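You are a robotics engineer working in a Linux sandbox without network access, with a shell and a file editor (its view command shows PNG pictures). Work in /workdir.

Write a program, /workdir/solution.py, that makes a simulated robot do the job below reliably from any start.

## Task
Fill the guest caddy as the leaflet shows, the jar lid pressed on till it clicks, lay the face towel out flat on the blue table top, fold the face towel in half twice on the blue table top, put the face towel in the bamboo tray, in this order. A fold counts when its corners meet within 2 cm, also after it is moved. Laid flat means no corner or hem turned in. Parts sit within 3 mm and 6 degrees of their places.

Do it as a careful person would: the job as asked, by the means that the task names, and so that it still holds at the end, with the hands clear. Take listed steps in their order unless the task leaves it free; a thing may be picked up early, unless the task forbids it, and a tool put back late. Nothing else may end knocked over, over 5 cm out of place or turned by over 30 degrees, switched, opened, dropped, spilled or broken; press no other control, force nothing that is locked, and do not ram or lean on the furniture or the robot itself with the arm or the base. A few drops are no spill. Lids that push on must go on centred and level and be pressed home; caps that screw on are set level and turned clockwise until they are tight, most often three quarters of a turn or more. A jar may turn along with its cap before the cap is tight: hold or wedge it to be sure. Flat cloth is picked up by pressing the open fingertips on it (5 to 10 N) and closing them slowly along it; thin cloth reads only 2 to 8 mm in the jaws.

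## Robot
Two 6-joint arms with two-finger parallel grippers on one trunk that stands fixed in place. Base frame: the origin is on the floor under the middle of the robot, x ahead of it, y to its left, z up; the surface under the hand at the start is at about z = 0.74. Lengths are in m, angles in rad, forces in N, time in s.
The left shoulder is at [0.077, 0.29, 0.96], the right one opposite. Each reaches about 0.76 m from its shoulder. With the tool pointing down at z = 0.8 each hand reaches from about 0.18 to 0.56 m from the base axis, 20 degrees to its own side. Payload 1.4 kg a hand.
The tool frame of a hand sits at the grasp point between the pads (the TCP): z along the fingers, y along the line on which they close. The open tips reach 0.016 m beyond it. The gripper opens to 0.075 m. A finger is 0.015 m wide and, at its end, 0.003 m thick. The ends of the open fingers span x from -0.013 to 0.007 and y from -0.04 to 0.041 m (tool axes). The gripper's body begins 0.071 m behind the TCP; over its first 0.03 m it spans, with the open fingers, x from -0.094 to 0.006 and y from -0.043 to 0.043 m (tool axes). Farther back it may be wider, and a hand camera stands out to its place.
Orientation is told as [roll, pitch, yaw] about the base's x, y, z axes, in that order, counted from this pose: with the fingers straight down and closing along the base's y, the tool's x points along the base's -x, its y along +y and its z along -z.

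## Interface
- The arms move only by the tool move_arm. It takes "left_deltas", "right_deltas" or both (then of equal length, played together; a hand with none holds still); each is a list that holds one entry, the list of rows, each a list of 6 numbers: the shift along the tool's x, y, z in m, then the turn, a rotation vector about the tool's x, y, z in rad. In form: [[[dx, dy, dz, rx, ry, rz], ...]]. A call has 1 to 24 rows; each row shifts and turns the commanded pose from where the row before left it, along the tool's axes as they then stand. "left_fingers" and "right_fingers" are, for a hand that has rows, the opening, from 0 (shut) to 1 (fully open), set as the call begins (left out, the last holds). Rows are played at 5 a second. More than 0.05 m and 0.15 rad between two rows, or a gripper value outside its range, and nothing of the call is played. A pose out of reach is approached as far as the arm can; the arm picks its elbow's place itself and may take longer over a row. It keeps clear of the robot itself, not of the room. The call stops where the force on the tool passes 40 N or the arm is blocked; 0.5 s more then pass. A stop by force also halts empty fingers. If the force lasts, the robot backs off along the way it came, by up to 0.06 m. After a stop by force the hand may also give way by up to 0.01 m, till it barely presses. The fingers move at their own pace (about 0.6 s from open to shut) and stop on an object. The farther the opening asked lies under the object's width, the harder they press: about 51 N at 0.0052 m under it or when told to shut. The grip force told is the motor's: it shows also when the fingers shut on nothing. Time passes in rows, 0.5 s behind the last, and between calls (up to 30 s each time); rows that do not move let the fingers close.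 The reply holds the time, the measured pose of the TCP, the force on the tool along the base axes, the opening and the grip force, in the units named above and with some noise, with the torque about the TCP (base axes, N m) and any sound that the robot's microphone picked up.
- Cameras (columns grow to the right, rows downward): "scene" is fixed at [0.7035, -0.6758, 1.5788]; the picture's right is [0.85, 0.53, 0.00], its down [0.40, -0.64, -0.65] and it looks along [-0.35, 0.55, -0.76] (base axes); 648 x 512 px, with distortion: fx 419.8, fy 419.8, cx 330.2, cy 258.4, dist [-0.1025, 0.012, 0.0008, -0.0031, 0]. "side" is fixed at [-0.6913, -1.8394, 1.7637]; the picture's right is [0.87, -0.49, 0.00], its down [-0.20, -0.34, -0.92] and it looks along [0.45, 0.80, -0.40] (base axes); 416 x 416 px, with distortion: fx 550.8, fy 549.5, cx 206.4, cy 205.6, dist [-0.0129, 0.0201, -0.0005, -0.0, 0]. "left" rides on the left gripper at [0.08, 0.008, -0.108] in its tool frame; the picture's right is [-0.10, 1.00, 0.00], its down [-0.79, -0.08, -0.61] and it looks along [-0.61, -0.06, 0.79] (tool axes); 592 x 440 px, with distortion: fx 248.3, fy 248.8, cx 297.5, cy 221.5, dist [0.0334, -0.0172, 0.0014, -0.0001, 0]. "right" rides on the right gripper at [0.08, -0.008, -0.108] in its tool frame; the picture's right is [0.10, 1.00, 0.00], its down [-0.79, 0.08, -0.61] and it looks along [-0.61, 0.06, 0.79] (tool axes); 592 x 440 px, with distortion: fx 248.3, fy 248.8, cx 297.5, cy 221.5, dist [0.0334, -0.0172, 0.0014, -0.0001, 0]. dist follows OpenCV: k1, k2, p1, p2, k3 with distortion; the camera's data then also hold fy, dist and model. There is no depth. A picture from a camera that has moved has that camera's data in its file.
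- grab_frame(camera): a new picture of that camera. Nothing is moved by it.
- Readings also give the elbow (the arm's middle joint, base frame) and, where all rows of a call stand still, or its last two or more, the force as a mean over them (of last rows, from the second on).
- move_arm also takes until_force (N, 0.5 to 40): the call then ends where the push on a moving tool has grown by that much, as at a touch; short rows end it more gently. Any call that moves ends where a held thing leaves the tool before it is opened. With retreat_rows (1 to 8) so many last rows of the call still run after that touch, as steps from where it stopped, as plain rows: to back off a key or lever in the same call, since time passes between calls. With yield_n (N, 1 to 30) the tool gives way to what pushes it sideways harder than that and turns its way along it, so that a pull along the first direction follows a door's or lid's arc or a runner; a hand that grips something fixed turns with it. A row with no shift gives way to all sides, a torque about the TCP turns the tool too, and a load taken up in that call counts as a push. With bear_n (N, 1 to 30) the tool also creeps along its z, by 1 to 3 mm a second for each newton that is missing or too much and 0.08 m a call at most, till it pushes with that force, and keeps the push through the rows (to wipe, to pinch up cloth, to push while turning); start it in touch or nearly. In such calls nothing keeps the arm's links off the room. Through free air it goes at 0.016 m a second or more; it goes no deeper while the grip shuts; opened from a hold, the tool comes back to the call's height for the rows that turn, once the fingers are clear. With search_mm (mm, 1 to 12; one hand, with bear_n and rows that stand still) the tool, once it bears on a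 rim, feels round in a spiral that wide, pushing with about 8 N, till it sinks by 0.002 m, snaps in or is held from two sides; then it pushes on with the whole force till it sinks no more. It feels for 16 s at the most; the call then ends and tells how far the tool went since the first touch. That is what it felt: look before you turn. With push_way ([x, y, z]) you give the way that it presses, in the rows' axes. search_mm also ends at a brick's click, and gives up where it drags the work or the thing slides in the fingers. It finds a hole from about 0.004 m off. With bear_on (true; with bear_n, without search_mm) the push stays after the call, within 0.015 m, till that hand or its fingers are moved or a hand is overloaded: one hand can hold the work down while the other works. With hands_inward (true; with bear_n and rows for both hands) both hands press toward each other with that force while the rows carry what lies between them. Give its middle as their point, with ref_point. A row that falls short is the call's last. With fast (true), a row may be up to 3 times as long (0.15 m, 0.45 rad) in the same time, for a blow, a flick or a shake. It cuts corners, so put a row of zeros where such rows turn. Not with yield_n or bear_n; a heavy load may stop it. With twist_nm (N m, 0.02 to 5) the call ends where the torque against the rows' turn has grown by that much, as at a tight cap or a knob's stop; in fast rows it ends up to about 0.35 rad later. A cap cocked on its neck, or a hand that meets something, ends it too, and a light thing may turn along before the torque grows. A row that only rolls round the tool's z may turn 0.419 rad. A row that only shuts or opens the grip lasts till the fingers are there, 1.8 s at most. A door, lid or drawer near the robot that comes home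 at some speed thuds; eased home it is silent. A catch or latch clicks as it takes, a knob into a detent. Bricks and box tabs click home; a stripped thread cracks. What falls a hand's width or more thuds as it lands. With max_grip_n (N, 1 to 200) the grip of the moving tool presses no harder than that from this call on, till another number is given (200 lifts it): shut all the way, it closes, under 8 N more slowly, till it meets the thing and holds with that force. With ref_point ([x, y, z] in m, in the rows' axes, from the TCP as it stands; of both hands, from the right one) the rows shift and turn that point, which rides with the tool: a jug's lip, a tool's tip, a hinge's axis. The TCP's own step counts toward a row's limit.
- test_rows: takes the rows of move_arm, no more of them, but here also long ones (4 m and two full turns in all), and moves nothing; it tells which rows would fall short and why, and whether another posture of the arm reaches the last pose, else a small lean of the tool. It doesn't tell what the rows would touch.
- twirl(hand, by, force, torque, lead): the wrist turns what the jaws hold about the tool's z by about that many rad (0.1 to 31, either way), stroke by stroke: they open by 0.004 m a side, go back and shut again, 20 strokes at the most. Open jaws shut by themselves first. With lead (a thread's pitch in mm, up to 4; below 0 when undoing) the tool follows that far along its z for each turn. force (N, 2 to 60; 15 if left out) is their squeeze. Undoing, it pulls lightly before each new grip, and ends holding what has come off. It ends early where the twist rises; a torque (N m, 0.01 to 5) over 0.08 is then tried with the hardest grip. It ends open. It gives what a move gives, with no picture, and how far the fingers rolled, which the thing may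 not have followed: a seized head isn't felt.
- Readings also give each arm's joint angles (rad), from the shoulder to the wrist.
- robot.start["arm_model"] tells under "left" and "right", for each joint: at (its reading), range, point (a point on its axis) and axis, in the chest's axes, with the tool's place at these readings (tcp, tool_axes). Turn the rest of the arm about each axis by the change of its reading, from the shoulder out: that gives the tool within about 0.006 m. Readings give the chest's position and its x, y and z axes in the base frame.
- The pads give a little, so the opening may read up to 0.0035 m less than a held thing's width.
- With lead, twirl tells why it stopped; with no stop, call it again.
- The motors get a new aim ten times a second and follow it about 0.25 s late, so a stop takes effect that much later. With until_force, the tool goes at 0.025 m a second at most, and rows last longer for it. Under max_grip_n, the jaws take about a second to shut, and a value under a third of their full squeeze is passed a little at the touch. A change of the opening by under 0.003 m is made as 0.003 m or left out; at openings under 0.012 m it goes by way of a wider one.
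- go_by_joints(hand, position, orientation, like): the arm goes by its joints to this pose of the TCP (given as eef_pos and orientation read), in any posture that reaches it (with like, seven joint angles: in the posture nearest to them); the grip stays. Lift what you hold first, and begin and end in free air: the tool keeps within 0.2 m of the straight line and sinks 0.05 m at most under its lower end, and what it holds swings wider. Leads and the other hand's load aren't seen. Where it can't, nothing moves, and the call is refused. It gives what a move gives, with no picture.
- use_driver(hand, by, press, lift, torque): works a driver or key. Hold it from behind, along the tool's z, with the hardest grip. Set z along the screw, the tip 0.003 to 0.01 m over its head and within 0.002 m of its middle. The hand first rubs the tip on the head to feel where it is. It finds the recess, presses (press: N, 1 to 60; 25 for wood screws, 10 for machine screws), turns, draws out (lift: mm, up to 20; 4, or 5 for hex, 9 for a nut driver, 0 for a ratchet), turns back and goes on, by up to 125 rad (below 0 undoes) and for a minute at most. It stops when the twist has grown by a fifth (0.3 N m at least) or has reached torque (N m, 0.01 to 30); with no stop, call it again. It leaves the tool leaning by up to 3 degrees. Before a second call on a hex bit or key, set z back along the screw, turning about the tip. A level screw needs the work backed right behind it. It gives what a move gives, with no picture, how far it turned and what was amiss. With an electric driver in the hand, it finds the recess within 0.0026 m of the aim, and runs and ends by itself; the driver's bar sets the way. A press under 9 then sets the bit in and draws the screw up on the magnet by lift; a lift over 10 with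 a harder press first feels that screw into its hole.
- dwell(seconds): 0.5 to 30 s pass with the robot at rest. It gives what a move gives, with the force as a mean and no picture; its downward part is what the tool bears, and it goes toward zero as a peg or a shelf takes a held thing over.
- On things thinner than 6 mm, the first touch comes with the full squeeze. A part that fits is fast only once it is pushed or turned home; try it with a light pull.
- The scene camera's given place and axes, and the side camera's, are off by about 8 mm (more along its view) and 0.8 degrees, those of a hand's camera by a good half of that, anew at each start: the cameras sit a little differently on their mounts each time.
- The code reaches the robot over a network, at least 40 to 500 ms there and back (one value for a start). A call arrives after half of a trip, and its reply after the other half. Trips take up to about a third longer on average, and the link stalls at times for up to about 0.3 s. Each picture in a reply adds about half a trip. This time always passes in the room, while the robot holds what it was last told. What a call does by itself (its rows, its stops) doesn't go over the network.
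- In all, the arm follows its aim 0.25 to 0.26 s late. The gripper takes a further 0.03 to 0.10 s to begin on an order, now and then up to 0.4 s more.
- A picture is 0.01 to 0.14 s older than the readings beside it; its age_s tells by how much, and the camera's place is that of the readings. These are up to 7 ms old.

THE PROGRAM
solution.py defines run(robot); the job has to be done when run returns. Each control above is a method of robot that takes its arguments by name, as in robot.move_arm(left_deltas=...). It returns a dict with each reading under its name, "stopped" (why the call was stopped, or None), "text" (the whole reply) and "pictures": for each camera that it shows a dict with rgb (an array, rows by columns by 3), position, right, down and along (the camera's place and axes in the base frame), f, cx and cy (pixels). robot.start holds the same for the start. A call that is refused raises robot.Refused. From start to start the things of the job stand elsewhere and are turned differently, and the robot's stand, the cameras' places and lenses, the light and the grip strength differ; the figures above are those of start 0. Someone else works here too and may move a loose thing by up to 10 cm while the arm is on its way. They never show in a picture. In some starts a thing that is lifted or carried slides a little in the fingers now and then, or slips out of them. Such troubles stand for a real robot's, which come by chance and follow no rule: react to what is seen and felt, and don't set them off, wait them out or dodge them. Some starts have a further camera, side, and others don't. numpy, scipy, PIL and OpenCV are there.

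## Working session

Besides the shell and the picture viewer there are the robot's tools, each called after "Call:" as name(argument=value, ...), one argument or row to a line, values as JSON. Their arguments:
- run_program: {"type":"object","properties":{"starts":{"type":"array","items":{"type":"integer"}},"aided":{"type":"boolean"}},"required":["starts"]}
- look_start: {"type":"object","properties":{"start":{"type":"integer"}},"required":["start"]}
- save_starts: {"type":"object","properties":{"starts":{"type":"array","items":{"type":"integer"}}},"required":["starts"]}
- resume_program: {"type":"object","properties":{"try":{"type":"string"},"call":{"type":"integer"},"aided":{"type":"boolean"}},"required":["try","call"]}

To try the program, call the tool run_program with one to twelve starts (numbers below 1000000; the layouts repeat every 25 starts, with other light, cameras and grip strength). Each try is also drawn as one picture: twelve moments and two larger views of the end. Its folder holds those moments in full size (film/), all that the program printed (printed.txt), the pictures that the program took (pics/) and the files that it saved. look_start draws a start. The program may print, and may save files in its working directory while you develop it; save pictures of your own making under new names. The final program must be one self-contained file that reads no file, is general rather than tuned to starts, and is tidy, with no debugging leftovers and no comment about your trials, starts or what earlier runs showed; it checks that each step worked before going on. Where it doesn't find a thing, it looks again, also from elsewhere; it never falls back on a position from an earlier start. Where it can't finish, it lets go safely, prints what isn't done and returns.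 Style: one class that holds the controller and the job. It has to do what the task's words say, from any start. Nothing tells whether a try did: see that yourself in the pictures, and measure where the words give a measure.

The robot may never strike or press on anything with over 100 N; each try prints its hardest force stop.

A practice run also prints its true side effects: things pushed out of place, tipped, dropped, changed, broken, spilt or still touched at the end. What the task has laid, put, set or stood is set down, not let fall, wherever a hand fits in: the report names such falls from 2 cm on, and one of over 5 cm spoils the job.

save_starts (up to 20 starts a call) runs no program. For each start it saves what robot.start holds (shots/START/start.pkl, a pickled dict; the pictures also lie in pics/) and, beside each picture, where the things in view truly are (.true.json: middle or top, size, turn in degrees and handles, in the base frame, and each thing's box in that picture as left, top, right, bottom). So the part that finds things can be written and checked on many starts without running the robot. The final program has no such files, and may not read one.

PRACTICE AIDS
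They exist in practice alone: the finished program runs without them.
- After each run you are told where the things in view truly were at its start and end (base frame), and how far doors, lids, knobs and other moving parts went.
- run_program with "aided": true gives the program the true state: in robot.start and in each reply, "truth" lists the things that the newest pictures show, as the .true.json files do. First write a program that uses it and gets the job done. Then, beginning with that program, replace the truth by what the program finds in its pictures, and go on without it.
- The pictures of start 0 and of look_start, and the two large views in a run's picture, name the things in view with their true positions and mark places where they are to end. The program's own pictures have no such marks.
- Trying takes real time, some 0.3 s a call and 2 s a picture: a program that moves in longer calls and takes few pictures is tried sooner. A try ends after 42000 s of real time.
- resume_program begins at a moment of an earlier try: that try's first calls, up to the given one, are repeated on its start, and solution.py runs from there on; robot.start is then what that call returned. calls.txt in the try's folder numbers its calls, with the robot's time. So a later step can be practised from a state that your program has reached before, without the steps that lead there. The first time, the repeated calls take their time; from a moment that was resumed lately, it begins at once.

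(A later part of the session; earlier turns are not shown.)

```bash
cd /workdir/dev && cat > e1.py <<'E'
# f2: gap BL-TL along the course
import re,glob,ast,sys,numpy as np
N=np.linalg.norm
for d in sorted(sum((glob.glob('/workdir/runs/%s_start*'%r) for r in sys.argv[1:]),[])):
    s=d.split('/')[-1].replace('_start','_')[2:]; c=None; row=None
    for l in open(d+'/log.txt'):
        m=re.match(r'\[(\d+) \d+\] (\S+) (\[\[.*?\]\]) open (\S+) .*wide (\d+) \[(.*?)\] (.*)',l)
        if 'STEP f1' in l:
            k=np.argsort(np.arctan2(*(c-c.mean(0))[:,1::-1].T)); o=np.roll(k,-np.argmin(c[k,:2]@[1,-1]))[[1,2,3,0]]
        if 'STEP f2' in l:
            C=c[o]; u=C[2]+C[3]-C[0]-C[1]; u=u[:2]/N(u[:2]); A=np.array([[u[1],-u[0]],u]); row=[('0',C,'')]
        if m: c=np.array(ast.literal_eval(m[3]),float)
        if m and row and m[2].startswith('f2'):
            row.append((m[2][3:],c[o],m[6].split(',')[1].strip()))
            if m[2]=='f2.end':
                if len(row)>3:
                    print('%-7s'%s,' '.join('%s:%s,%3d%s'%(t,'%3d,%3d'%tuple((C[3,:2]-C[2,:2])@A.T),C[3,2]-C[2,2],' j'+j if t=='s1' else '') for t,C,j in row), ' BLmove',((row[1][1][3,:2]-row[0][1][3,:2])@A.T).round(), 'TL',((row[1][1][2,:2]-row[0][1][2,:2])@A.T).round())
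                row=None
E
python e1.py 056 057 | head -50
```

```text
6_178   0: -6, -1, -4 s1:-14, -1,-25 j4.8 c2:-16, 10,-13 c3:-16, 14, -1 end: -6, 20, 11  BLmove [-14. -15.] TL [ -5. -15.]
6_182   0: -7, -2,-13 s1: -7,  1,-22 j4.4 c2: -6,  9,-10 c3: -7, 13,  1 end: -6, 15,  7  BLmove [-13. -27.] TL [-14. -31.]
6_182   0: -6, -1, -5 s1:-11,  1,-10 j4.0 c2:-15,  8, -4 c3:-13,  8,  4 end: -2, 15,  7  BLmove [-14. -20.] TL [-10. -23.]
6_182   0: -3, -3, -6 s1: -4,  3, -7 j4.0 c2: -7, 13, -2 c3: -4,  6,  3 end:  4, 24,  9  BLmove [-10. -21.] TL [ -9. -27.]
6_184   0: -3, -4, -5 s1: -5, -3, -9 j3.8 c2:-11,  9, -9 c3:-10, 10, -3 end: -2, 18, 11  BLmove [-15.  -6.] TL [-13.  -7.]
6_186   0: -8, 12, -4 s1:-10,  2, -8 j4.2 c2:-11,  5, -7 c3:-14,  8,  2 end: -7, 10,  4  BLmove [ -5. -32.] TL [ -3. -22.]
6_189   0: -6, -4, -6 s1:-14,  9,-11 j4.9 c2:-15, 14,-10 c3:-17, 16,  0 end:  0, 26, -2  BLmove [-16. -23.] TL [ -9. -37.]
6_189   0: 15, 13,-21 s1:  5,  2,-29 j4.6 c2:  8,  8,-19 c3:  7, 16, -7 end: 11, 19,  9  BLmove [-16. -29.] TL [ -5. -18.]
6_189   0: -7, -5, -4 s1: -6,  8,-15 j4.3 c2: -6, 18,-15 c3: -8, 22, -2 end: -9, 27, 17  BLmove [-12. -22.] TL [-14. -36.]
6_290   0:-17,  0, -2 s1:-15, -6,-14 j4.2 c2:-16,  4, -9 c3:-15, 10, -2 end:-11, 17,  6  BLmove [ -2. -17.] TL [ -5. -10.]
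6_290   0: -4,  3, -4 s1: -9,  5,-18 j3.6 c2: -7, 14,-24 c3: -6, 16,-19 end: -3, 28,  2  BLmove [-8. -8.] TL [ -3. -11.]
6_290   0: -1, -3, -5 s1:-13,  8,-29 j4.2 c2: -7, 23,-25 c3: -7, 23, -6 end: -5, 27,  8  BLmove [-12.   5.] TL [-1. -7.]
6_290   0: -7,  4, -9 s1: -6, -7, -6 j5.1 c2:-14, 20, -9 c3:-16, 14,  7 end: -9, 19,  8  BLmove [  1. -24.] TL [  0. -11.]
6_301   0:-10,  0, -5 s1:-10, 16, -8 j4.8 c2:-12, 21, -1 c3:-18, 11, 14 end:  1, 24,  0  BLmove [ -8. -20.] TL [ -8. -37.]
6_306   0: -9,  2, -4 s1: -7, -2,-17 j12.5 c2:-14,  1,-17 c3:-14,  9,-12 end: -5, 17, 13  BLmove [ -3. -13.] TL [-5. -7.]
6_306   0:-10,  8, -3 s1:-23, -5, -7 j4.8 c2:-21,  0,-14 c3:-24, 10, -8 end:-10, 11,  3  BLmove [-13. -24.] TL [ -0. -11.]
6_306   0: -6,  2, -4 s1: -7, -4,-13 j4.6 c2:-15, 18, -8 c3:-13, 15,  2 end:  5, 26,  8  BLmove [-10. -19.] TL [ -9. -12.]
6_315   0: -8,  0, -5 s1: -1, 17,-26 j3.8 c2: -8, 14,-16 c3:-12, 23, -1 end:-12, 22, 12  BLmove [-5. -8.] TL [-12. -25.]
6_315   0: -4, 10,-15 s1: -5, 10,-25 j4.6 c2: -5, 24,-22 c3: -7, 30,  2 end: -9, 26, 11  BLmove [ -1. -10.] TL [-1. -9.]
6_315   0: -4,  1, -5 s1: -2,  6, -6 j3.8 c2: 20, 10,-45 c3: 21, 43,-10 end: 14, 86, -3  BLmove [-9. -1.] TL [-11.  -6.]
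6_326   0: -3, -4, -5 s1: -9,  1,-23 j4.6 c2:-12, 18,-11 c3: -8, 11, -4 end:  4, 24,  8  BLmove [-13. -17.] TL [ -6. -23.]
6_326   0: -2,  1, -8 s1:  1, 12,-25 j4.6 c2:  1, 21,-17 c3: -1, 17, -1 end: -4, 26, 19  BLmove [-12. -15.] TL [-16. -27.]
6_331   0:-19,  9, -8 s1:-27,-10,-11 j5.0 c2:-30, 14,-12 c3:-29, 17, -3 end:-12, 17, 12  BLmove [-10. -31.] TL [ -1. -11.]
7_221   0:  6,  0, -6 s1: -7, 10,-20 j3.5 c2:-12, 32, -9 c3:-16, 19, 12 end: -5, 23, 17  BLmove [-8.  3.] TL [ 5. -7.]
7_351   0: -9,  7,  0 s1: -9,  4, -6 j4.8 c2:-26, 17, -1 c3:-25, 16, 12 end:-16, 23, 17  BLmove [-18. -21.] TL [-18. -18.]
7_356   0:-42, 26,  1 s1:-49, -1, 11 j3.2 c2:-52, -1, 14 c3:-37,-25,  2 end:-27, -1, -4  BLmove [ -9. -31.] TL [-2. -3.]
7_365   0: -5,  2, -5 s1: -1, -4,-15 j5.9 c2: -5,  3,-13 c3: -3, 15,-12 end:  1, 21, 17  BLmove [  8. -15.] TL [ 4. -7.]
7_365   0:  2, -4, -4 s1: 13, 12,-37 j4.4 c2:  4, 32,-16 c3:  8, 19,  3 end: 15, 30, 23  BLmove [-9. -4.] TL [-20. -21.]
7_381   0: -7,  3, -5 s1:  3,  2,-20 j4.9 c2: -1, 11,-11 c3: -7, 15,  4 end:-15, 22, 14  BLmove [ -7. -22.] TL [-18. -21.]
7_390   0: -7,  1, -5 s1:-12, 11,-19 j4.2 c2:-13, 24,-13 c3:-18, 24,  4 end:-13, 20, 13  BLmove [-7. -7.] TL [ -3. -17.]
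7_401   0:-21,  0, -1 s1:-19, -3, -5 j4.3 c2:-19, -1, -5 c3:-20,  7, -5 end:-14, 17,  1  BLmove [-11. -28.] TL [-12. -24.]
7_406   0: -6, -6, -5 s1: -6,  5,-24 j4.0 c2:-10,  2,-14 c3: -9, 14, -4 end: -3, 22,  9  BLmove [-3. -8.] TL [ -4. -20.]
7_406   0: -9, -3, -7 s1: -3,  2,-27 j5.3 c2: -4,  8,-16 c3: -5, 16, -4 end: -3, 21,  6  BLmove [ -5. -12.] TL [-11. -19.]
7_415   0: -6, -6, -5 s1: -4,  5,-30 j4.2 c2: -4,147,-128 c3: 27,198,-38 end: 21,216, -8  BLmove [-3.  3.] TL [-5. -9.]
7_415   0: -6,  0, -5 s1:  2,  3,-26 j4.7 c2:  4,156,-117 c3: 13,201,-40 end:  7,210,-15  BLmove [-6. -3.] TL [-14.  -6.]
7_426   0: -5, -3, -6 s1: -5,  6,-13 j4.8 c2: -7, 21,-12 c3: -7, 19, -1 end: -2, 26, 10  BLmove [-14. -21.] TL [-13. -31.]
7_426   0: -4, -1, -6 s1:  5, -3,-14 j5.8 c2:  0, 28,-19 c3: -2, 30,  5 end: -5, 24, 17  BLmove [ -7. -15.] TL [-17. -14.]
7_431   0:-41, 22,  0 s1:-41,-14, -5 j5.3 c2:-40,-13,-12 c3:-44, 19, -3 end:-44, -2, 15  BLmove [ -1. -36.] TL [-1.  1.]
```

```bash
cd /workdir/dev && cat xr.py; echo ------; cat spy.py; echo -----; cat rs.py build.sh; for r in 056 057; do grep -H -E 'f2.end' ../runs/${r}_start*/log.txt | sed -E 's/.*runs.(.*)\/log.txt:(\[[0-9 ]+\]).*wide ([0-9]+).*/\1 \2 w\3/' | awk '!s[$1]++'; done
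```

```text
def snap(J, tag=None):
    return rel(J, tag) if tag else tw(J)
_ta = tool_axes
def tool_axes(yaw=0.0, pitch=0.0, roll=0.0):
    return yawed(yaw) @ rot([roll, 0.0, 0.0]) @ rot([0.0, -pitch, 0.0]) @ DOWN
def attitude(first, last, share):
    a, b = (np.array([s.yaw, s.pitch, getattr(s, 'roll', 0.0)]) for s in (first, last))
    return a + share * (b - a)
def ridge_spot(J, hand, a, b, inset, bias=0.0, turn=0.0, pitch=None):
    """a, b: corner records of an edge; the hand faces into the cloth"""
    along = unit(b.xy - a.xy); inward = unit(a.inward - (a.inward @ along) * along)
    tip = at((a.xy + b.xy) / 2 + inset * inward + bias * along, CLOTH); f = J.bearing(hand, tip)
    s = Record(tip=tip, yaw=f + wrap(heading(inward) + turn - f), pitch=pitch)
    s.ends = (Record(**vars(a)), Record(**vars(b))); s.inward = inward; s.along = along
    return s
def ridge_sight(J, spots, opening):
    J.travel({h: J.aloft(h, [at(s.tip[:2], CLOTH + 0.06)], [(s.yaw, s.pitch)])[0] for h, s in spots.items()}, opening)
    for h, s in spots.items():
        v = J.look(h); new = [near_corner(v, c) for c in s.ends]
        s.tip = s.tip + at(np.mean([n - c.xy for n, c in zip(new, s.ends)], 0), 0)
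        for n, c in zip(new, s.ends): c.xy = n
def ridge_pinch(J, spots, opening, press, grip=50.0):
    poses = {h: tip_at(s.tip, CLOTH, tool_axes(s.yaw, s.pitch)) for h, s in spots.items()}
    J.move({h: [raised(p, 0.035)] for h, p in poses.items()}, step=0.02)
    for h, p in poses.items(): J.settle(h, raised(p, 0.035))
    J.move({h: [p] for h, p in poses.items()}, step=0.008, press=press, rest=1)
    log('down', {h: im(J.tip(h) - s.tip) for h, s in spots.items()})
    J.grip(dict.fromkeys(spots, 0.0), max_grip_n=grip)
    snap(J, 'pinched')
    J.move({h: [raised(p, 0.015)] for h, p in poses.items()}, step=0.008)
def ridge_lay(J, spots, middle, turn, sign, length=0.135, drag=0.03, low=0.018, high=0.02, roll=0.7, back=0.02, rel_open=0.03, pitches=None):
    """lifts, turns, then lays with the hems trailing; the cloth's middle ends at middle"""
    m0 = np.mean([s.tip[:2] for s in spots.values()], 0); R = yawed(turn)[:2, :2]
    way = sign * R @ unit(-turned_left(spots['left'].tip[:2] - spots['right'].tip[:2]))
    end = {h: middle + 0.07 * way + R @ (s.tip[:2] - m0) for h, s in spots.items()}
    def over(h, far, z): return at(end[h] - far * way, TABLE + z)
    def rolled(k): return {h: Record(yaw=s.yaw + turn, pitch=pitches[h] if pitches else s.pitch, roll=-k * roll * np.sign(way @ yawed(s.yaw + turn)[:2, 1])) for h, s in spots.items()}
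    top = length + high + 0.01
    J.carry({h: [at(s.tip, TABLE + z) for z in (0.06, top)] for h, s in spots.items()}, spots, spots, 0.015, rest=2)
    snap(J, 'hang')
    lines = swung([spots[h].tip for h in HANDS], [over(h, length + drag, 0) for h in HANDS], np.linspace(0, 1, 6))
    J.carry({h: [at(p, TABLE + top) for p in line] for h, line in zip(HANDS, lines)}, spots, rolled(0), 0.015, rest=2)
    steps = [(length + drag - 0.01, length + 0.005), (length - 0.025, length - 0.035)]
    J.carry({h: [over(h, *x) for x in steps] for h in spots}, rolled(0), rolled(0.6), 0.012)
    snap(J, 'landing')
    J.carry({h: [over(h, *x) for x in [(0.05, 0.045), (0.02, low + 0.01), (0.0, low)]] for h in spots}, rolled(0.6), rolled(1), 0.012)
    snap(J, 'laid'); log({h: (J.pose(h)[1][:, 2].round(2).tolist()) for h in spots})
    J.grip(dict.fromkeys(spots, rel_open), rows=2)
    out = {h: at(unit(end[h] - end[OTHER[h]]), 0) for h in spots}
    J.carry({h: [over(h, -back, low + 0.02) + 0.01 * out[h], over(h, -2 * back, 0.08) + 0.03 * out[h]] for h in spots}, rolled(1), rolled(0.5), 0.012)
    snap(J, 'free')
def foldA(J, sq, middle, turn, sign, opening=0.042, press=6.0, inset=0.02, bias=0.0, **k):
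    c = corners_of(sq)
    spots = {'left': ridge_spot(J, 'left', c[0], c[3], inset, -sign * bias, pitch=0.3), 'right': ridge_spot(J, 'right', c[1], c[2], inset, -sign * bias, np.pi, pitch=0.0)}
    ridge_sight(J, spots, opening); ridge_pinch(J, spots, opening, press)
    ridge_lay(J, spots, np.array(middle), turn, sign, **k)
def foldB(J, q, turn, sign, opening=0.045, press=6.0, inset=0.017, bias=0.0, pitch=0.62, **k):
    if norm(q[0] - q[1]) > norm(q[1] - q[2]): q = np.roll(q, -1 if (q[0] - q[1])[0] > 0 else 1, 0)
    if q[0][1] < q[1][1]: q = np.roll(q, 2, 0)
    c = corners_of(q); log('strip', im(q))
    spots = {'left': ridge_spot(J, 'left', c[0], c[3], inset, -sign * bias, pitch=pitch), 'right': ridge_spot(J, 'right', c[1], c[2], inset, -sign * bias, pitch=pitch)}
    J.travel({h: J.aloft(h, [at(s.tip[:2], CLOTH + 0.06)], [(s.yaw, s.pitch)])[0] for h, s in spots.items()}, opening)
    ridge_pinch(J, spots, opening, press)
    ridge_lay(J, spots, q.mean(0), turn, sign, **k)
def flip2(J, opening=0.045, press=6.0, inset=0.03, across=0.065, height=0.09, roll0=0.0, roll=0.85, low=0.025, short=0.045, back=0.025, pitch=0.0, rel_open=0.035):
    t = tw(J); hem = t[:, :2]; far = hem[:, 0].mean() > J.robot.thing('face towel')['centre'][0]
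    L, R = hem[hem[:, 1].argsort()[2:]].mean(0), hem[hem[:, 1].argsort()[:2]].mean(0)
    way = unit(R - L); inw = turned_left(way) * (-1 if far else 1)
    a = L + across * inw; b = R + across * inw
    J.park('left')
    s = Record(tip=at(a + inset * way, CLOTH), yaw=heading(turned_left(way)), pitch=pitch, roll=roll0); spots = {'right': s}
    J.travel({'right': J.aloft('right', [at(s.tip[:2], CLOTH + 0.06)], [(s.yaw, s.pitch)])[0]}, opening)
    ridge_pinch(J, spots, opening, press)
    t = tw(J); R2 = t[t[:, 1].argsort()[:2], :2].mean(0); b = b + R2 - R
    put = Record(yaw=s.yaw, pitch=0.0, roll=roll); mid = Record(yaw=s.yaw, pitch=0.0, roll=roll / 2)
    line = arc(J.tip('right'), at(b - short * way, TABLE + low), height)
    J.carry({'right': line[1:7]}, spots, spots, 0.012); snap(J, 'up')
    J.carry({'right': line[7:14]}, spots, {'right': mid}, 0.012); snap(J, 'top')
    J.carry({'right': line[14:21]}, {'right': mid}, {'right': put}, 0.012); snap(J, 'over')
    J.carry({'right': line[21:]}, {'right': put}, {'right': put}, 0.012); snap(J, 'laid'); J.look('right')
    J.grip({'right': rel_open}, rows=2)
    J.carry({'right': [line[-1] + at(back * way, 0.015), line[-1] + at(2 * back * way, 0.06)]}, {'right': put}, {'right': mid}, 0.012)
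    snap(J, 'free'); J.look('right')
def low_pose(xy, z, yaw, pitch, roll, opening):
    """pose with the inner edge of the lower finger's end at xy, z"""
    axes = tool_axes(yaw, pitch, roll)
    return at(xy, z) - axes @ (TIP + [0, -np.sign(roll) * opening / 2, 0]), axes
def scoop(J, hand, edge, way, stages, press=5.0, pitch=0.0, grip=50.0, looks=False):
    """stages: opening, roll, place of the low tip (from the edge), its height"""
    yaw = wrap(heading(turned_left(way)) - J.bearing(hand, edge), np.pi) + J.bearing(hand, edge)
    sg = np.sign(way @ yawed(yaw)[:2, 1])
    def P(o, r, far, z=0.0): return low_pose(edge + far * way, TABLE + z, yaw, pitch, sg * r, max(o, 0.004))
    first = stages[0][:3]
    J.travel({hand: P(*first, 0.05)}, first[0])
    J.look(hand)
    J.go(hand, P(*first, 0.015), step=0.02); J.settle(hand, P(*first, 0.015))
    J.go(hand, P(*first), step=0.008, press=press, rest=1)
    def tell(tag):
        p, ax = J.pose(hand); w = J.reading[hand + '_opening']; t = p + ax @ (TIP + [0, -sg * w / 2, 0])
        log(tag, 'low tip', im([(t[:2] - edge) @ way, t[2] - TABLE]), 'jaws', mm(w), 'F', J.force(hand).round(0).tolist())
        if looks: J.look(hand)
    tell('down')
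    for st in stages[1:]:
        if len(st) > 4:
            J.go(hand, P(*st[:4]), step=st[4], opening=st[0], max_grip_n=grip)
        else:
            q = reach(J.true_arm(hand), *P(*st))[0]
            aim = q + J.give(hand, q, -press * UP)
            J.play({hand: [J.aims[hand] + s * (aim - J.aims[hand]) for s in (0.2, 0.4, 0.6, 0.8, 1.0)]}, {hand: st[0]}, max_grip_n=grip)
        tell('stage')
    return yaw, sg
def lab(J, hand, end, across=0.055, **k):
    t = tw(J)[:, :2]; L, R = t[t[:, 1].argsort()[2:]], t[t[:, 1].argsort()[:2]]
    way = unit(R.mean(0) - L.mean(0)) * (1 if end == 'L' else -1); mine = L if end == 'L' else R
    inw = turned_left(way); inw = inw * np.sign(inw @ (np.array(J.robot.thing('face towel')['centre'][:2]) - t.mean(0)))
    edge = mine[np.argmin(mine @ way)] + across * inw
    yaw, sg = scoop(J, hand, edge, way, **k); snap(J, 'pinched')
    p, ax = J.pose(hand)
    J.go(hand, (p + at(0.02 * way, 0.06), ax), step=0.01); J.look(hand); J.grip({hand: 0.0}, rows=12); t = snap(J); t = t[np.argsort(-t[:, 2])[:2]]; log('HELD', mm(J.reading[hand + '_opening']), 'corners along fingers', im((J.tip(hand) - t) @ ax[:, 2]), 'up', im(t[:, 2] - J.tip(hand)[2]))
    J.go(hand, (p + at(-0.012 * way, 0.003), ax), step=0.01)
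    J.grip({hand: 0.03}, rows=2); J.go(hand, (p + at(-0.04 * way, 0.01), ax), (p + at(-0.04 * way, 0.06), ax), step=0.01); snap(J, 'free')
def flip3(J, across=0.06, height=0.095, roll=0.55, low=0.016, short=0.012, pitch=0.45, rel_open=0.024, out=((0.014, 0.008), (0.035, 0.05)), **k):
    hand = 'right'
    t = tw(J)[:, :2]; L, R = t[t[:, 1].argsort()[2:]], t[t[:, 1].argsort()[:2]]
    way = unit(R.mean(0) - L.mean(0))
    inw = turned_left(way); inw = inw * np.sign(inw @ (np.array(J.robot.thing('face towel')['centre'][:2]) - t.mean(0)))
    edge = L[np.argmin(L @ way)] + across * inw
    J.park('left')
    yaw, sg = scoop(J, hand, edge, way, pitch=pitch, **k); t = snap(J, 'pinched')[:, :2]
    L, R = t[t[:, 1].argsort()[2:]], t[t[:, 1].argsort()[:2]]
    goal = R.mean(0) + ((J.tip(hand)[:2] - L.mean(0)) @ inw) * inw - short * way
    line = arc(J.tip(hand), at(goal, TABLE + low), height); r0 = sg * k['stages'][-1][1]
    rolls = r0 + (roll - r0) * np.linspace(0, 1, 25)
    poses = [tip_at(p, p[2], tool_axes(yaw, pitch, r)) for p, r in zip(line, rolls)]
    for a, b, tag in ((1, 7, 'up'), (7, 14, 'top'), (14, 21, 'over'), (21, 25, 'laid')):
        J.go(hand, *poses[a:b], step=0.02); snap(J, tag)
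    J.look(hand)
    J.grip({hand: rel_open}, rows=2); snap(J, 'landing'); p, ax = poses[-1]
    J.go(hand, *[(p + at(f * way, z), ax) for f, z in out], step=0.01); snap(J, 'free'); J.look(hand)
    return way, inw, yaw
def transfer(J, way, inw, across=0.05, pitch=0.0, roll=0.6, **k):
    hand = 'right'; t = tw(J)[:, :2]
    edge = t.mean(0) + ((t - t.mean(0)) @ way).max() * way + across * inw
    yaw, sg = scoop(J, hand, edge, -way, pitch=pitch, **k); snap(J, 'pinched')
    p, ax = J.pose(hand); tip = J.tip(hand)
    tray = J.things['tray'].p; end = at(tray[:2] + [-0.068, 0.075 - across], TABLE + 0.025); fw = np.array([1.0, 0, 0])
    def P(tip, y, r): return tip_at(tip, tip[2], tool_axes(y, pitch, r))
    J.go(hand, P(tip + at(-0.02 * way, 0.06), yaw, 0.4), P(tip + at(-0.07 * way, 0.14), yaw, 0.3), P(tip + at(-0.1 * way, 0.19), yaw, 0.2), step=0.015); snap(J, 'hang'); J.look(hand)
    end = at(tray[:2] + [-0.068, -(0.075 - across) * np.sign(inw @ turned_left(way)) * -1], TABLE + 0.025); y2 = -np.pi / 2
    J.go(hand, P(at(end + 0.15 * fw, TABLE + 0.19), y2, 0.3), step=0.02, rest=2); snap(J, 'over')
    J.go(hand, *[P(at(end + f * fw, TABLE + z), y2, r) for f, z, r in ((.15, .16, .3), (.115, .115, .4), (.05, .06, .55), (.02, .035, roll), (0, .027, roll))], step=0.012); snap(J, 'laid'); J.look(hand)
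    J.grip({hand: 0.03}, rows=2); p, ax = J.pose(hand)
    J.go(hand, (p - 0.02 * fw + 0.015 * UP, ax), (p - 0.035 * fw + 0.06 * UP, ax), step=0.01); snap(J, 'free'); J.look(hand)
def strip_truth(J):
    t = tw(J)[:, :2]; c = np.array(J.robot.thing('face towel')['centre'][:2])
    j = 1 + norm(t[1:] - t[0]).argmin(); a = (t[0] + t[j]) / 2; b = (t.sum(0) - 2 * a) / 2
    n = turned_left(unit(b - a)); n = n * np.sign(n @ (c - a))
    q = np.array([a, b, b + 0.14 * n, a + 0.14 * n]); q = q[np.argsort([heading(p - q.mean(0)) for p in q])]
    return np.roll(q, -np.argmin((q - q.mean(0)) @ [1.0, -1.0]), 0)
def twist(J, hand, c0, c1, angle, press=4.0, opening=0.07, yaw0=None):
    yaw0 = J.bearing(hand, c0) - angle / 2 if yaw0 is None else yaw0
    def P(s, z=0.008): return tip_at(c0 + s * (c1 - c0), TABLE + z, tool_axes(yaw0 + s * angle))
    J.park(OTHER[hand]); J.travel({hand: P(0, 0.05)}, opening)
    J.go(hand, P(0), step=0.01, press=press, rest=1)
    qs = J.route(hand, [P(s) for s in np.linspace(0, 1, 21)[1:]], [1] * 20)[1:]
    J.play({hand: [q + J.give(hand, q, -press * UP) for q in qs]}); snap(J, 'laid'); log(J.force(hand), heading(J.pose(hand)[1][:, 1]) - np.pi / 2 - yaw0)
    J.go(hand, P(1, 0.06), step=0.012); snap(J, 'free')
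def layers(J, tag, way):
    """corner offsets along way (longer = more) and across, from the mean"""
    c = tw(J); d = c[:, :2] - c[:, :2].mean(0)
    log(tag, 'LAYERS along', im(d @ way), 'across', im(d @ turned_left(way)), 'z', im(c[:, 2] - TABLE), 'wide', im(norm(d[:, None] - d).max()))
def transferA(J, crease, way, stages, press=5.0, roll=0.6, low=0.025, length=0.13, drag=0.02, margin=0.035, side=0.0, rel_open=0.03):
    hand = 'right'; J.park('left')
    yaw, sg = scoop(J, hand, crease, way, stages, press=press); snap(J, 'pinched'); layers(J, 'gripped', way); J.look(hand)
    tip = J.tip(hand); r0 = stages[-1][1]
    def P(xy, z, y, r): return tip_at(xy, TABLE + z, tool_axes(y, 0.0, sg * r))
    J.go(hand, P(tip[:2] + 0.015 * way, 0.06, yaw, r0), P(tip[:2] + 0.06 * way, 0.13, yaw, 0.4), P(tip[:2] + 0.08 * way, 0.19, yaw, 0.3), step=0.015); snap(J, 'hang')
    fw = yawed(side)[:2, 0]; y2 = yaw + wrap(side - heading(way)); end = J.things['tray'].p[:2] - (0.1 - margin) * fw
    J.go(hand, P(end + (length + drag) * fw, 0.19, y2, 0.3), step=0.02, rest=2); snap(J, 'over')
    J.go(hand, *[P(end + f * fw, z + .005, y2, r) for f, z, r in ((length + drag - .01, length + .005, .3), (length - .025, length - .035, .4), (.05, .045, roll), (.02, low + .01, roll), (0, low, roll))], step=0.012); snap(J, 'laid'); layers(J, 'held', fw)
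    J.grip({hand: rel_open}, rows=2); p, ax = J.pose(hand)
    J.go(hand, (p + at(-0.015 * fw, 0.02), ax), (p + at(-0.03 * fw, 0.06), ax), step=0.01); snap(J, 'free'); layers(J, 'TRAY', fw)
def foldC(J, q, crease, sign, open1=0.045, open2=0.06, press=6.0, press2=3.0, inset1=0.012, inset2=0.025, bias=0.0, pitch=0.62, lift=0.05, inward=0.0, z2=0.008, stop=False, **k):
    if norm(q[0] - q[1]) > norm(q[1] - q[2]): q = np.roll(q, -1 if (q[0] - q[1])[0] > 0 else 1, 0)
    if q[0][1] < q[1][1]: q = np.roll(q, 2, 0)
    c = corners_of(q); log('strip', im(q)); hem = OTHER[crease]; ins = {crease: inset1, hem: inset2}
    spots = {'left': ridge_spot(J, 'left', c[0], c[3], ins['left'], -sign * bias, pitch=pitch), 'right': ridge_spot(J, 'right', c[1], c[2], ins['right'], -sign * bias, pitch=pitch)}
    J.travel({h: J.aloft(h, [at(s.tip[:2], CLOTH + 0.06)], [(s.yaw, s.pitch)])[0] for h, s in spots.items()}, open1)
    J.grip({hem: open2}, rows=1)
    s = spots[crease]; ridge_pinch(J, {crease: s}, open1, press)
    J.go(crease, tip_at(s.tip[:2] + inward * s.inward, CLOTH + lift, tool_axes(s.yaw, s.pitch)), step=0.008); snap(J, 'up'); J.look(hem); J.look(crease)
    s = spots[hem]; pose = tip_at(s.tip, TABLE + z2, tool_axes(s.yaw, s.pitch))
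    J.go(hem, raised(pose, 0.04), step=0.02); J.settle(hem, raised(pose, 0.04)); J.go(hem, pose, step=0.008, press=press2, rest=1); J.look(hem)
    J.grip({hem: 0.0}, max_grip_n=50.0); snap(J, 'pinched'); J.look(hem)
    J.go(hem, raised(pose, lift), step=0.008); J.look(hem)
    if not stop: ridge_lay(J, spots, q.mean(0), 0.0, sign, **k)
def foldD(J, q, sign, stages=((.075, .035), (.075, 0.0)), press=6.0, inset=0.02, bias=0.0, pitch=0.62, hem='left', stop=False, **k):
    if norm(q[0] - q[1]) > norm(q[1] - q[2]): q = np.roll(q, -1 if (q[0] - q[1])[0] > 0 else 1, 0)
    if q[0][1] < q[1][1]: q = np.roll(q, 2, 0)
    c = corners_of(q); log('strip', im(q))
    spots = {'left': ridge_spot(J, 'left', c[0], c[3], inset, -sign * bias, pitch=pitch), 'right': ridge_spot(J, 'right', c[1], c[2], inset, -sign * bias, pitch=pitch)}
    J.travel({h: J.aloft(h, [at(s.tip[:2], CLOTH + 0.06)], [(s.yaw, s.pitch)])[0] for h, s in spots.items()}, stages[0][0])
    poses = {h: tip_at(s.tip, CLOTH, tool_axes(s.yaw, s.pitch)) for h, s in spots.items()}
    J.move({h: [raised(p, 0.03)] for h, p in poses.items()}, step=0.02)
    for h, p in poses.items(): J.settle(h, raised(p, 0.03))
    for i, (o1, o2, *z) in enumerate(stages):
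        if i:
            J.move({h: [raised(p, 0.016)] for h, p in poses.items()}, step=0.008); J.grip(dict.fromkeys(spots, o1), rows=2); J.look(hem)
        if z: J.move({h: [raised(p, z[0])] for h, p in poses.items()}, step=0.008)
        else: J.move({h: [p] for h, p in poses.items()}, step=0.008, press=press, rest=1)
        J.grip(dict.fromkeys(spots, o2), max_grip_n=50.0); snap(J, 'pinched'); J.look(hem)
    J.move({h: [raised(p, 0.04)] for h, p in poses.items()}, step=0.008); J.look(hem)
    if not stop: ridge_lay(J, spots, q.mean(0), 0.0, sign, **k)
def zig(J, q, grips, opening=0.048, roll=0.25, press=7.0, L=0.285, drag=0.04, over=0.165, radius=0.135, low=0.02, put_roll=0.5, F=None, hang_pitch=None, short=0.0, rel_open=0.024):
    """near end of a strip along x; grips: hand -> (offset to the left of the end's middle, pitch)"""
    if norm(q[0] - q[1]) > norm(q[1] - q[2]): q = np.roll(q, -1 if (q[0] - q[1])[0] > 0 else 1, 0)
    if q[0][1] < q[1][1]: q = np.roll(q, 2, 0)
    way = unit(q[3] - q[0]); left = turned_left(way); t = tw(J)[:, :2]; held = np.argsort(t @ way)[:2]; free = np.argsort(t @ way)[2:]
    mid = (q[0] + q[1]) / 2; mid = mid + ((t[held] - mid) @ way).min() * way
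    yaw = {h: heading(way) - SIDE[h] * np.pi / 2 for h in grips}; sg = {h: np.sign(way @ yawed(yaw[h])[:2, 1]) for h in grips}
    def P(h, o, far, z): return low_pose(mid + grips[h][0] * left + far * way, TABLE + z, yaw[h], grips[h][1], sg[h] * roll, max(o, 0.004))
    J.park(*[h for h in HANDS if h not in grips])
    J.travel({h: P(h, opening, -0.007, 0.05) for h in grips}, opening)
    J.move({h: [P(h, opening, -0.007, 0.015)] for h in grips}, step=0.02)
    for h in grips: J.settle(h, P(h, opening, -0.007, 0.015))
    J.move({h: [P(h, opening, -0.007, 0.0)] for h in grips}, step=0.008, press=press, rest=1)
    aims = {}
    for h in grips:
        qq = reach(J.true_arm(h), *P(h, 0.0, opening / 2, 0.008))[0]; aim = qq + J.give(h, qq, -press * UP)
        aims[h] = [J.aims[h] + s * (aim - J.aims[h]) for s in (0.2, 0.4, 0.6, 0.8, 1.0)]
    J.play(aims, dict.fromkeys(grips, 0.0), max_grip_n=50.0); snap(J, 'pinched')
    for h in grips: J.look(h)
    F = mid if F is None else np.array(F)
    def line(base, pts): return {h: [at(base + grips[h][0] * left + f * way, TABLE + z) for f, z in pts] for h in grips}
    def att(r, p=None): return {h: Record(yaw=yaw[h], pitch=grips[h][1] if p is None else p, roll=sg[h] * r) for h in grips}
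    J.carry(line(mid, [(0.03, 0.06), (0.1, 0.2), (0.13, L + 0.03)]), att(roll), att(0.0), 0.02, rest=2); snap(J, 'hang')
    J.carry(line(F, [(-drag, L + 0.03)]), att(0.0), att(0.0), 0.02, rest=3)
    J.carry(line(F, [(-drag, L - 0.005), (0.025, L - 0.04), (over, L - over + 0.005)]), att(0.0), att(-0.1), 0.012); snap(J, 'top')
    t = tw(J)[:, :2]; shift = ((t[free].mean(0) - F) @ way) * way; F = F + shift; log('shift', im(shift))
    pts = [(0.143 - radius * np.cos(a), 0.012 + radius * 0.9 * np.sin(a)) for a in np.linspace(1.45, 0.3, 8)]
    J.carry(line(F, pts[:4]), att(-0.1), att(put_roll / 2), 0.012); snap(J, 'over')
    J.carry(line(F, pts[4:]), att(put_roll / 2), att(put_roll), 0.012); snap(J, 'landing')
    for h in grips: J.look(h)
    t = tw(J)[:, :2]; d = t[free].mean(0) - t[held].mean(0) + short * way; log('correct', im(d @ way), im(d @ left))
    tips = {h: at(J.tip(h)[:2] + d, TABLE + low) for h in grips}
    J.carry({h: [tips[h]] for h in grips}, att(put_roll), att(put_roll), 0.008); snap(J, 'laid'); layers(J, 'held', -way)
    J.grip(dict.fromkeys(grips, rel_open), rows=2)
    J.carry({h: [tips[h] + at(-0.016 * way, 0.006), tips[h] + at(-0.035 * way, 0.05)] for h in grips}, att(put_roll), att(put_roll), 0.01); snap(J, 'free')
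------

TRUE_NAME = dict(dish='soap dish', soap='guest soap', jar='balm jar', lid='jar lid', bottle='lotion bottle', mug='tooth mug', caddy='guest caddy', tray='bamboo tray')
def mm(v): return np.round(np.asarray(v) * 1000, 1).tolist()
def true_of(J, name):
    t = next((t for t in J.robot.truth or [] if t['name'] == TRUE_NAME[name] and 'centre' in t), None)
    return t and (np.array([*t['centre'][:2], t['foot_top_z'][0]]), np.radians(t['yaw'] + 90), t['tilt'])
def versus(J, name):
    t, th = true_of(J, name), J.things.get(name)
    if not t or not th: return f'{name} none'
    per = SHAPES[name].period
    return f"{name} {mm(th.p - t[0])}" + (' %.1fdeg' % np.degrees(wrap(heading(th.axes[:, 0]) - t[1], min(per, np.pi))) if per else '')
def in_seat(J, name):
    t, c = true_of(J, name), true_of(J, 'caddy')
    if not t or not c: return 'no truth'
    return f"T {mm((t[0] - c[0]) @ yawed(c[1]) - [0, SEATS[name][0], SEATS[name][1]])} yaw {np.degrees(wrap(t[1] - c[1], np.pi)):.0f} tilt {t[2]}"
def spy(name, say):
    if not hasattr(GuestCaddyJob, name): return
    f = getattr(GuestCaddyJob, name)
    def g(self, *a, **k):
        try: r = f(self, *a, **k)
        except Trouble as e:
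            if not getattr(e, 'told', 0): log('TROUBLE in', name, e); e.told = 1
            raise
        try: s = say(self, r, *a, **k)
        except Exception as e: s = 'spy error %r' % e
        if s is not None: log(name, s)
        return r
    setattr(GuestCaddyJob, name, g)
def short(r): return r and {k: np.round(v, 3).tolist() for k, v in vars(r).items() if isinstance(v, (float, int, np.floating))}
FIT = [None]
_fc = fit_closely
def fit_closely(*a, **k):
    FIT[:] = _fc(*a, **k), FIT[0]; return FIT[0]
SETTLE = [0, 0]
_settle = GuestCaddyJob.settle
def settle(J, h, pose, *a, **k):
    SETTLE[:] = _T[1], mm(J.pose(h)[0] - pose[0]); return _settle(J, h, pose, *a, **k)
GuestCaddyJob.settle = settle
def fitted(): return f'share {FIT[0].share:.2f} n {FIT[0].count}'
spy('find', lambda J, r, names, *a, **k: [versus(J, n) for n in J.things] + [J.table_front])
spy('see_part', lambda J, r, views, n, *a: f'{n} ' + ('%.2f z%.3f' % (J.things[n].score, J.things[n].p[2]) + ' LYING' * int(lies(n, J.things[n])) if r else 'NOT FOUND'))
spy('fit_part', lambda J, r, v, n, *a: f'{versus(J, n)} {fitted()} tilt {np.degrees(tilt_of(J.things[n].axes)):.0f} {v.landmarks}')
spy('plan_hold', lambda J, r, n, *a, **k: f'{n} {r and (HOLDS[n].grips + HOLDS[n].righting).index(r.grip)} {short(r)}' if inspect.stack()[2].function == 'approach' else None)
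spy('see_held', lambda J, r, v, n: f'{n} ' + ' '.join(f"{'*' * int(norm(v.tcp + v.tool @ J.held[n].p - f.p) < 1e-6)}{f.share:.2f}/{f.count} {np.round(np.r_[f.twist[:3] @ v.tool, f.twist[3:] @ v.tool][[1, 3, 5]] * 1000).astype(int).tolist()}" for f in FIT[1::-1]) + f' {v.landmarks} E {mm((v.tcp + v.tool @ J.held[n].p - J.seat(n).p) @ J.seat(n).axes)} {in_seat(J, n)}')
spy('settle', lambda J, r, h, pose, *a, **k: f'tries {_T[1] - SETTLE[0]} err {mm(J.pose(h)[0] - pose[0])} from {SETTLE[1]} ' + ''.join(in_seat(J, n) for n in J.held) if len(J.seated) < 6 and 'dish' in J.things else None)
spy('grip', lambda J, r, o, *a, **k: [(J.reading[h + '_opening'], J.reading[h + '_finger_force']) for h in o] if len(J.seated) < 6 else None)
spy('go', lambda J, r, h, *p, **k: f"press {k['press']} err {mm(J.pose(h)[0] - p[-1][0])} F {J.force(h)} " + ''.join(in_seat(J, n) for n in J.held) if k.get('press') else None)
spy('goes_home', lambda J, r, n, *a: f'{n} {r}')
spy('set_down', lambda J, r, n, *a: f'{versus(J, n)}')
spy('make_room', lambda J, r, n, *a: f'{n} {r}')
spy('move', lambda J, r, paths, *a, **k: ('carry ' + str([np.round(p * 1000).astype(int).tolist() for p, _ in paths['left']])) if J.held and inspect.stack()[2].function == 'travel' and len(paths['left']) > 1 else None)
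for _n in ('travel', 'pick', 'approach', 'stand_up', 'insert', 'free_hand'): spy(_n, lambda J, r, *a, **k: None)
spy('check_seated', lambda J, r, n: f'DONE {n} {in_seat(J, n)} est {mm((J.things[n].p - J.seat(n).p) @ J.seat(n).axes)} {versus(J, "caddy")}')
_free = GuestCaddyJob.free_hand
def free_hand(J):
    if J.held or getattr(J, 'last_free', None) == len(J.seated):
        J.robot.grab_frame(camera='scene'); log('SCENE', [(t['name'].split()[-1], mm(t['centre']), t['tilt']) for t in J.robot.truth or [] if t['name'] in TRUE_NAME.values() and 'centre' in t])
    J.last_free = len(J.seated)
    return _free(J)
GuestCaddyJob.free_hand = free_hand
STATES = {}
_look = GuestCaddyJob.look
def look(self, hand):
    STATES[_T[1] + 1] = pickle.dumps({k: v for k, v in vars(self).items() if k not in ('robot', 'arms') and k != 'reading'} | {'reading': {k: v for k, v in self.reading.items() if k not in ('pictures', 'text')}})
    pickle.dump(STATES, open('states.pkl', 'wb'))
    return _look(self, hand)
GuestCaddyJob.look = look
-----
# rs.py RUN CALL exp.py 'VAR=...' : builds solution.py that goes on from the state saved just before look CALL+1
from lib import *
import base64,zlib
r,n,exp=sys.argv[1:4]; n=int(n); D=pickle.load(open(f'/workdir/runs/{r}/log.pkl','rb')); S=states(r)
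st=pickle.loads(S[n+1]); st['arms']=D.get('arms') or GuestCaddyJob(Fake(D['start'])).arms
src=''.join(open(f).read() for f in sorted(glob.glob('/workdir/src/*.py'))+['/workdir/dev/'+x for x in ('harness.py','spy.py','xw.py','xr.py')])
src+=f'''
import base64, zlib
{sys.argv[4] if len(sys.argv)>4 else ''}
def resumed(robot):
    J = GuestCaddyJob.__new__(GuestCaddyJob); vars(J).update(pickle.loads(zlib.decompress(base64.b64decode({base64.b64encode(zlib.compress(pickle.dumps(st)))!r}))))
    J.robot = robot; _T[1] = {n}; robot.calls += [('none', {{}}, {{}})] * {n}; EXTRA.update(arms=J.arms); return J
'''+open('/workdir/dev/'+exp).read()
compile(src,'x','exec'); open('/workdir/solution.py','w').write(src)
#!/bin/bash
# usage: build.sh [experiment files...]; with none: the clean solution
cd /workdir
if [ $# -eq 0 ]; then cat src/*.py > solution.py; else cat src/*.py dev/harness.py "$@" > solution.py; fi
python -m py_compile solution.py && wc -l solution.py
056_start178 [376 738] w22
056_start182 [301 518] w17
056_start184 [430 948] w19
056_start186 [281 524] w19
056_start189 [216 328] w27
056_start290 [248 496] w21
056_start301 [87 164] w24
056_start306 [264 566] w24
056_start315 [140 280] w25
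056_start326 [126 246] w25
056_start331 [278 720] w21
057_start221 [198 402] w299
057_start351 [356 749] w28
057_start356 [146 331] w57
057_start365 [117 237] w25
057_start381 [115 264] w28
057_start390 [334 609] w25
057_start401 [255 585] w24
057_start406 [105 240] w36
057_start415 [111 225] w301
057_start426 [282 550] w30
057_start431 [140 328] w45
```

```bash
cd /workdir/dev && grep -n -A8 -m1 'f2.end' ../runs/056_start301/log.txt | cut -c1-260; sed -n 84,96p ../runs/056_start301/calls.txt | cut -c1-160; cat harness.py; python - <<'E'
from lib import *
print([k for k in states('056_start301') if 70<k<110])
E
```

```text
44:[87 164] f2.end [[437, -336, 765], [450, -320, 749], [447, -318, 743], [440, -312, 765]] open 0.27 near [21, 4, 4, 9] wide 24 [74.5, 23.8] []
45-[90 167] look [[437, -336, 765], [450, -320, 749], [447, -318, 743], [440, -312, 765]] open 0.27 near [21, 4, 4, 9] wide 24 [74.5, 74.8] []
46-[90 167] see_towel neat [2, 3] seen 1.00 area 0.0224 [[314, -168], [298, -310], [443, -334], [467, -178]] sides [143, 146, 158, 153] missing [6, 2, 2, 5] misfit 4 rag [5, 11, 9] hems [1.2, 1.8, 2.2]
47-[90 167] STEP tray 
48-[92 170] VARIANT lift (0.052, 0.45, 0.026)
49-[94 172] near right [443, -336] [1, -2]
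50-[97 177] settle tries 2 err [-2.2, 0.5, -2.2] from [1.5, -1.2, 2.4] 
51-[100 182] grip [(0.0418, 0.0)]
52-[101 185] TROUBLE tray missed a layer of the towel
84 159.7 s grab_frame
85 161.5 s move_arm
86 164.4 s move_arm
87 164.6 s grab_frame
88 167.0 s move_arm
89 167.2 s grab_frame
90 167.5 s grab_frame
91 169.8 s move_arm
92 170.0 s grab_frame
93 172.3 s move_arm
94 172.5 s grab_frame
95 174.3 s move_arm
96 175.6 s move_arm


# ============================================================================ DEV HARNESS
import pickle, time, traceback, inspect
np.set_printoptions(precision=3, suppress=True, linewidth=200)
_LOG = open('log.txt', 'w')
_T = [0.0, 0]; EXTRA = {}
def log(*a):
    print('[%d %.0f]' % (_T[1], _T[0]), *a, file=_LOG, flush=True)
class Tap:
    def __init__(s, robot):
        s.r = robot; s.start = robot.start; s.Refused = robot.Refused; s.calls = []; s.truth = robot.start.get('truth')
    def __getattr__(s, name):
        f = getattr(s.r, name)
        def call(**kw):
            t0 = time.process_time()
            r = f(**kw)
            _T[1] += 1; _T[0] = r.get('time_s', _T[0])
            if r.get('truth'): s.truth = r['truth']
            rr = dict(r)
            if r.get('pictures'):
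                rr['pictures'] = {c: {**p, 'rgb': cv2.imencode('.png', np.ascontiguousarray(p['rgb']))[1]} for c, p in r['pictures'].items()}
            s.calls.append((name, kw, rr))
            if r.get('stopped'): log('STOP', r['stopped'])
            for line in r['text'].split('\n'):
                if 'heard' in line or 'first touch' in line or 'out of reach' in line: log('TEXT', line[:300])
            return r
        return call
    def thing(s, name):
        return next((t for t in s.truth or [] if t['name'] == name), None)
def tapped(main):
    def run(robot):
        tap = Tap(robot)
        try:
            main(tap)
        except Exception:
            log(traceback.format_exc()); print(traceback.format_exc()[-90:])
        pickle.dump(dict(start=robot.start, calls=tap.calls, **EXTRA), open('log.pkl', 'wb'))
    return run
[73, 82, 89, 92, 94, 107]
```

```bash
cd /workdir/dev && sed "s/,'xr.py'//" rs.py > rs2.py && cat > x27r.py <<'E'
def stack(J, tag):
    c = tw(J)
    if ORDER[0] is None:
        ORDER[0] = np.argsort(c[:, 2]); 
        if ((c[ORDER[0][2], :2] - c[ORDER[0][3], :2]) @ AX[1]) > 0: ORDER[0] = ORDER[0][[0, 1, 3, 2]]
        ORDER[1] = c[ORDER[0][0], :2]
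    c = c[ORDER[0]]; L = (c[:, :2] - ORDER[1]) @ AX.T; t = J.tip('right')
    log('%-8s' % tag, 'w', im(norm(c[:, None, :2] - c[:, :2]).max()), 'f', im(L[:, 0]), 'o', im(L[:, 1]), 'z', im(c[:, 2] - TABLE), 'tip', im([*(t[:2] - ORDER[1]) @ AX.T, t[2] - TABLE]), 'j', mm(J.reading['right_opening']), 'F', J.force('right').round().tolist())
    return c
ORDER = [None, None]; AX = np.zeros((2, 2))
def place(q, f, o, z): return at(q[2] + f * AX[0] + o * AX[1], TABLE + z)
def brush(J, q, f, o0, o1, z, roll=0.0, opening=0.0, z1=None):
    yaw = heading(AX[1]) - np.pi / 2
    spot = J.spot('right', [], place(q, f, o0, z), yaw, [roll], opening, but=['tray']); axes = tool_axes(*spot.attitude)
    P = lambda o, z: tip_at(place(q, f, o, z), axes)
    J.go('right', P(o0, .05), P(o0, z + .012), step=0.025, opening=opening); J.settle('right', P(o0, z + .012), .0015, 2)
    J.go('right', P(o0, z), step=0.006, rest=1); stack(J, 'down')
    J.go('right', P(o1, z if z1 is None else z1), step=0.006, rest=1); stack(J, 'stroke')
    J.go('right', P(o1, .05), step=0.012); stack(J, 'free')
def main(robot):
    J = resumed(robot); STEP[:] = 'x', 0
    cloth = cloth_outline([J.look('right')], QUARTER.level); q = quadrangle(cloth).corners
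    AX[1] = leftwards(q); AX[0] = turned_left(AX[1]); stack(J, 'start'); log('corner', im((q[2] - ORDER[1]) @ AX.T))
    exec(DO)
run = tapped(main)
E
python rs2.py 056_start301 88 x27r.py 'DO="""
for z in (.022,.019,.016,.013):
    log("BRUSH",z); brush(J,q,.03,.05,.028,z)
"""'
```

```text
(no output)
```

Call:
resume_program(
  try="056_start301",
  call=88,
  aided=true,
)

```text
start 301: the program ran to its end; ended at 200 s after 35 calls; force stops 0; side effects: none; picture: runs/058_start301/film.png
truly, at the start (base frame, m): tooth mug middle [0.414, 0.314, 0.782], turned -97.0 degrees; balm jar middle [0.301, 0.327, 0.767], turned -106.0 degrees; soap dish middle [0.385, 0.088, 0.753], turned -152.0 degrees; lotion bottle middle [0.445, 0.168, 0.784], turned -90.0 degrees; guest soap middle [0.39, 0.394, 0.751], turned -112.0 degrees; jar lid middle [0.341, 0.194, 0.747], turned -49.0 degrees; face towel middle [0.511, -0.2, 0.762], its own corners [[0.58, -0.107, 0.743], [0.553, -0.245, 0.743], [0.546, -0.296, 0.744], [0.394, -0.121, 0.749]], 31% lying open; blue table top top [0.63, -0.12, 0.74], turned -90.0 degrees; bamboo tray top [0.455, -0.47, 0.745], turned -90.0 degrees; guest caddy middle [0.53, 0.19, 0.751], turned -90.0 degrees; bamboo tray middle [0.455, -0.47, 0.751], turned -90.0 degrees
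truly, at the end (base frame, m): tooth mug middle [0.414, 0.314, 0.782], turned -97.0 degrees; balm jar middle [0.301, 0.327, 0.767], turned -106.0 degrees; soap dish middle [0.385, 0.088, 0.753], turned -152.0 degrees; lotion bottle middle [0.445, 0.168, 0.784], turned -90.0 degrees; guest soap middle [0.39, 0.394, 0.751], turned -112.0 degrees; jar lid middle [0.341, 0.194, 0.747], turned -49.0 degrees; face towel middle [0.385, -0.288, 0.753], its own corners [[0.416, -0.365, 0.776], [0.425, -0.362, 0.748], [0.424, -0.362, 0.743], [0.418, -0.359, 0.767]], 26% lying open; blue table top top [0.63, -0.12, 0.74], turned -90.0 degrees; bamboo tray top [0.455, -0.47, 0.745], turned -90.0 degrees; bamboo tray middle [0.455, -0.47, 0.751], turned -90.0 degrees; guest caddy middle [0.53, 0.19, 0.751], turned -90.0 degrees
```

```bash
cd /workdir; d=$(ls -dt runs/* | head -1); echo $d; grep -vE 'settle|grip' $d/log.txt | sed 's/, /,/g' | cut -c1-170
```

```text
runs/058_start301
[90 0] start    w 24 f [0,-3,7,8] o [0,-2,-19,5] z [3,9,25,25] tip [79,62,202] j 74.8 F [4.0,-1.0,-1.0]
[90 0] corner [2,-16]
[90 0] BRUSH 0.022
[95 174] down     w 25 f [0,-3,7,8] o [0,-2,-19,6] z [3,9,25,25] tip [33,33,22] j 0.0 F [1.0,0.0,2.0]
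[97 176] stroke   w 25 f [5,3,16,13] o [-20,-22,-39,-14] z [3,9,25,24] tip [33,11,21] j 0.0 F [3.0,0.0,-2.0]
[99 177] free     w 25 f [5,3,15,12] o [-20,-22,-38,-14] z [3,9,23,25] tip [34,12,50] j 0.0 F [1.0,1.0,-1.0]
[99 177] BRUSH 0.019
[104 182] down     w 25 f [5,3,15,12] o [-20,-22,-38,-14] z [3,9,23,25] tip [32,34,20] j 0.0 F [0.0,0.0,2.0]
[106 184] stroke   w 18 f [13,10,23,19] o [-40,-42,-51,-33] z [3,9,31,25] tip [31,13,19] j 0.0 F [3.0,1.0,-0.0]
[108 186] free     w 18 f [13,10,23,19] o [-40,-42,-51,-33] z [3,9,30,25] tip [31,11,49] j 0.0 F [3.0,-0.0,-2.0]
[108 186] BRUSH 0.016
[112 190] down     w 19 f [13,10,23,19] o [-40,-42,-51,-32] z [3,9,30,26] tip [32,34,17] j 0.0 F [0.0,-1.0,2.0]
[114 192] stroke   w 11 f [17,15,25,23] o [-48,-46,-51,-44] z [3,8,35,27] tip [32,16,16] j 0.0 F [2.0,2.0,1.0]
[116 193] free     w 11 f [17,15,25,23] o [-47,-46,-51,-44] z [3,8,35,27] tip [33,10,49] j 0.0 F [-2.0,1.0,-2.0]
[116 193] BRUSH 0.013
[119 196] down     w 11 f [17,15,25,23] o [-47,-46,-50,-44] z [3,8,35,27] tip [32,33,15] j 0.0 F [-0.0,0.0,3.0]
[121 198] stroke   w 9 f [17,16,23,22] o [-47,-47,-52,-45] z [3,8,36,27] tip [30,16,15] j 0.0 F [4.0,2.0,0.0]
[123 199] free     w 9 f [17,16,24,23] o [-47,-47,-51,-45] z [3,8,36,27] tip [31,9,50] j 0.0 F [0.0,1.0,-2.0]
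```

```bash
cd /workdir/dev && python rs2.py 056_start301 88 x27r.py 'DO="""
brush(J,q,.05,.06,-.005,.017); J.go("right", tip_at(place(q,.05,.0,.07),J.pose("right")[1]),opening=OPENING); J.look("right")
brush(J,q,.085,.03,.075,.017); J.go("right", tip_at(place(q,.03,.02,.07),J.pose("right")[1]),opening=OPENING); J.look("right")
"""'
```

```text
(no output)
```

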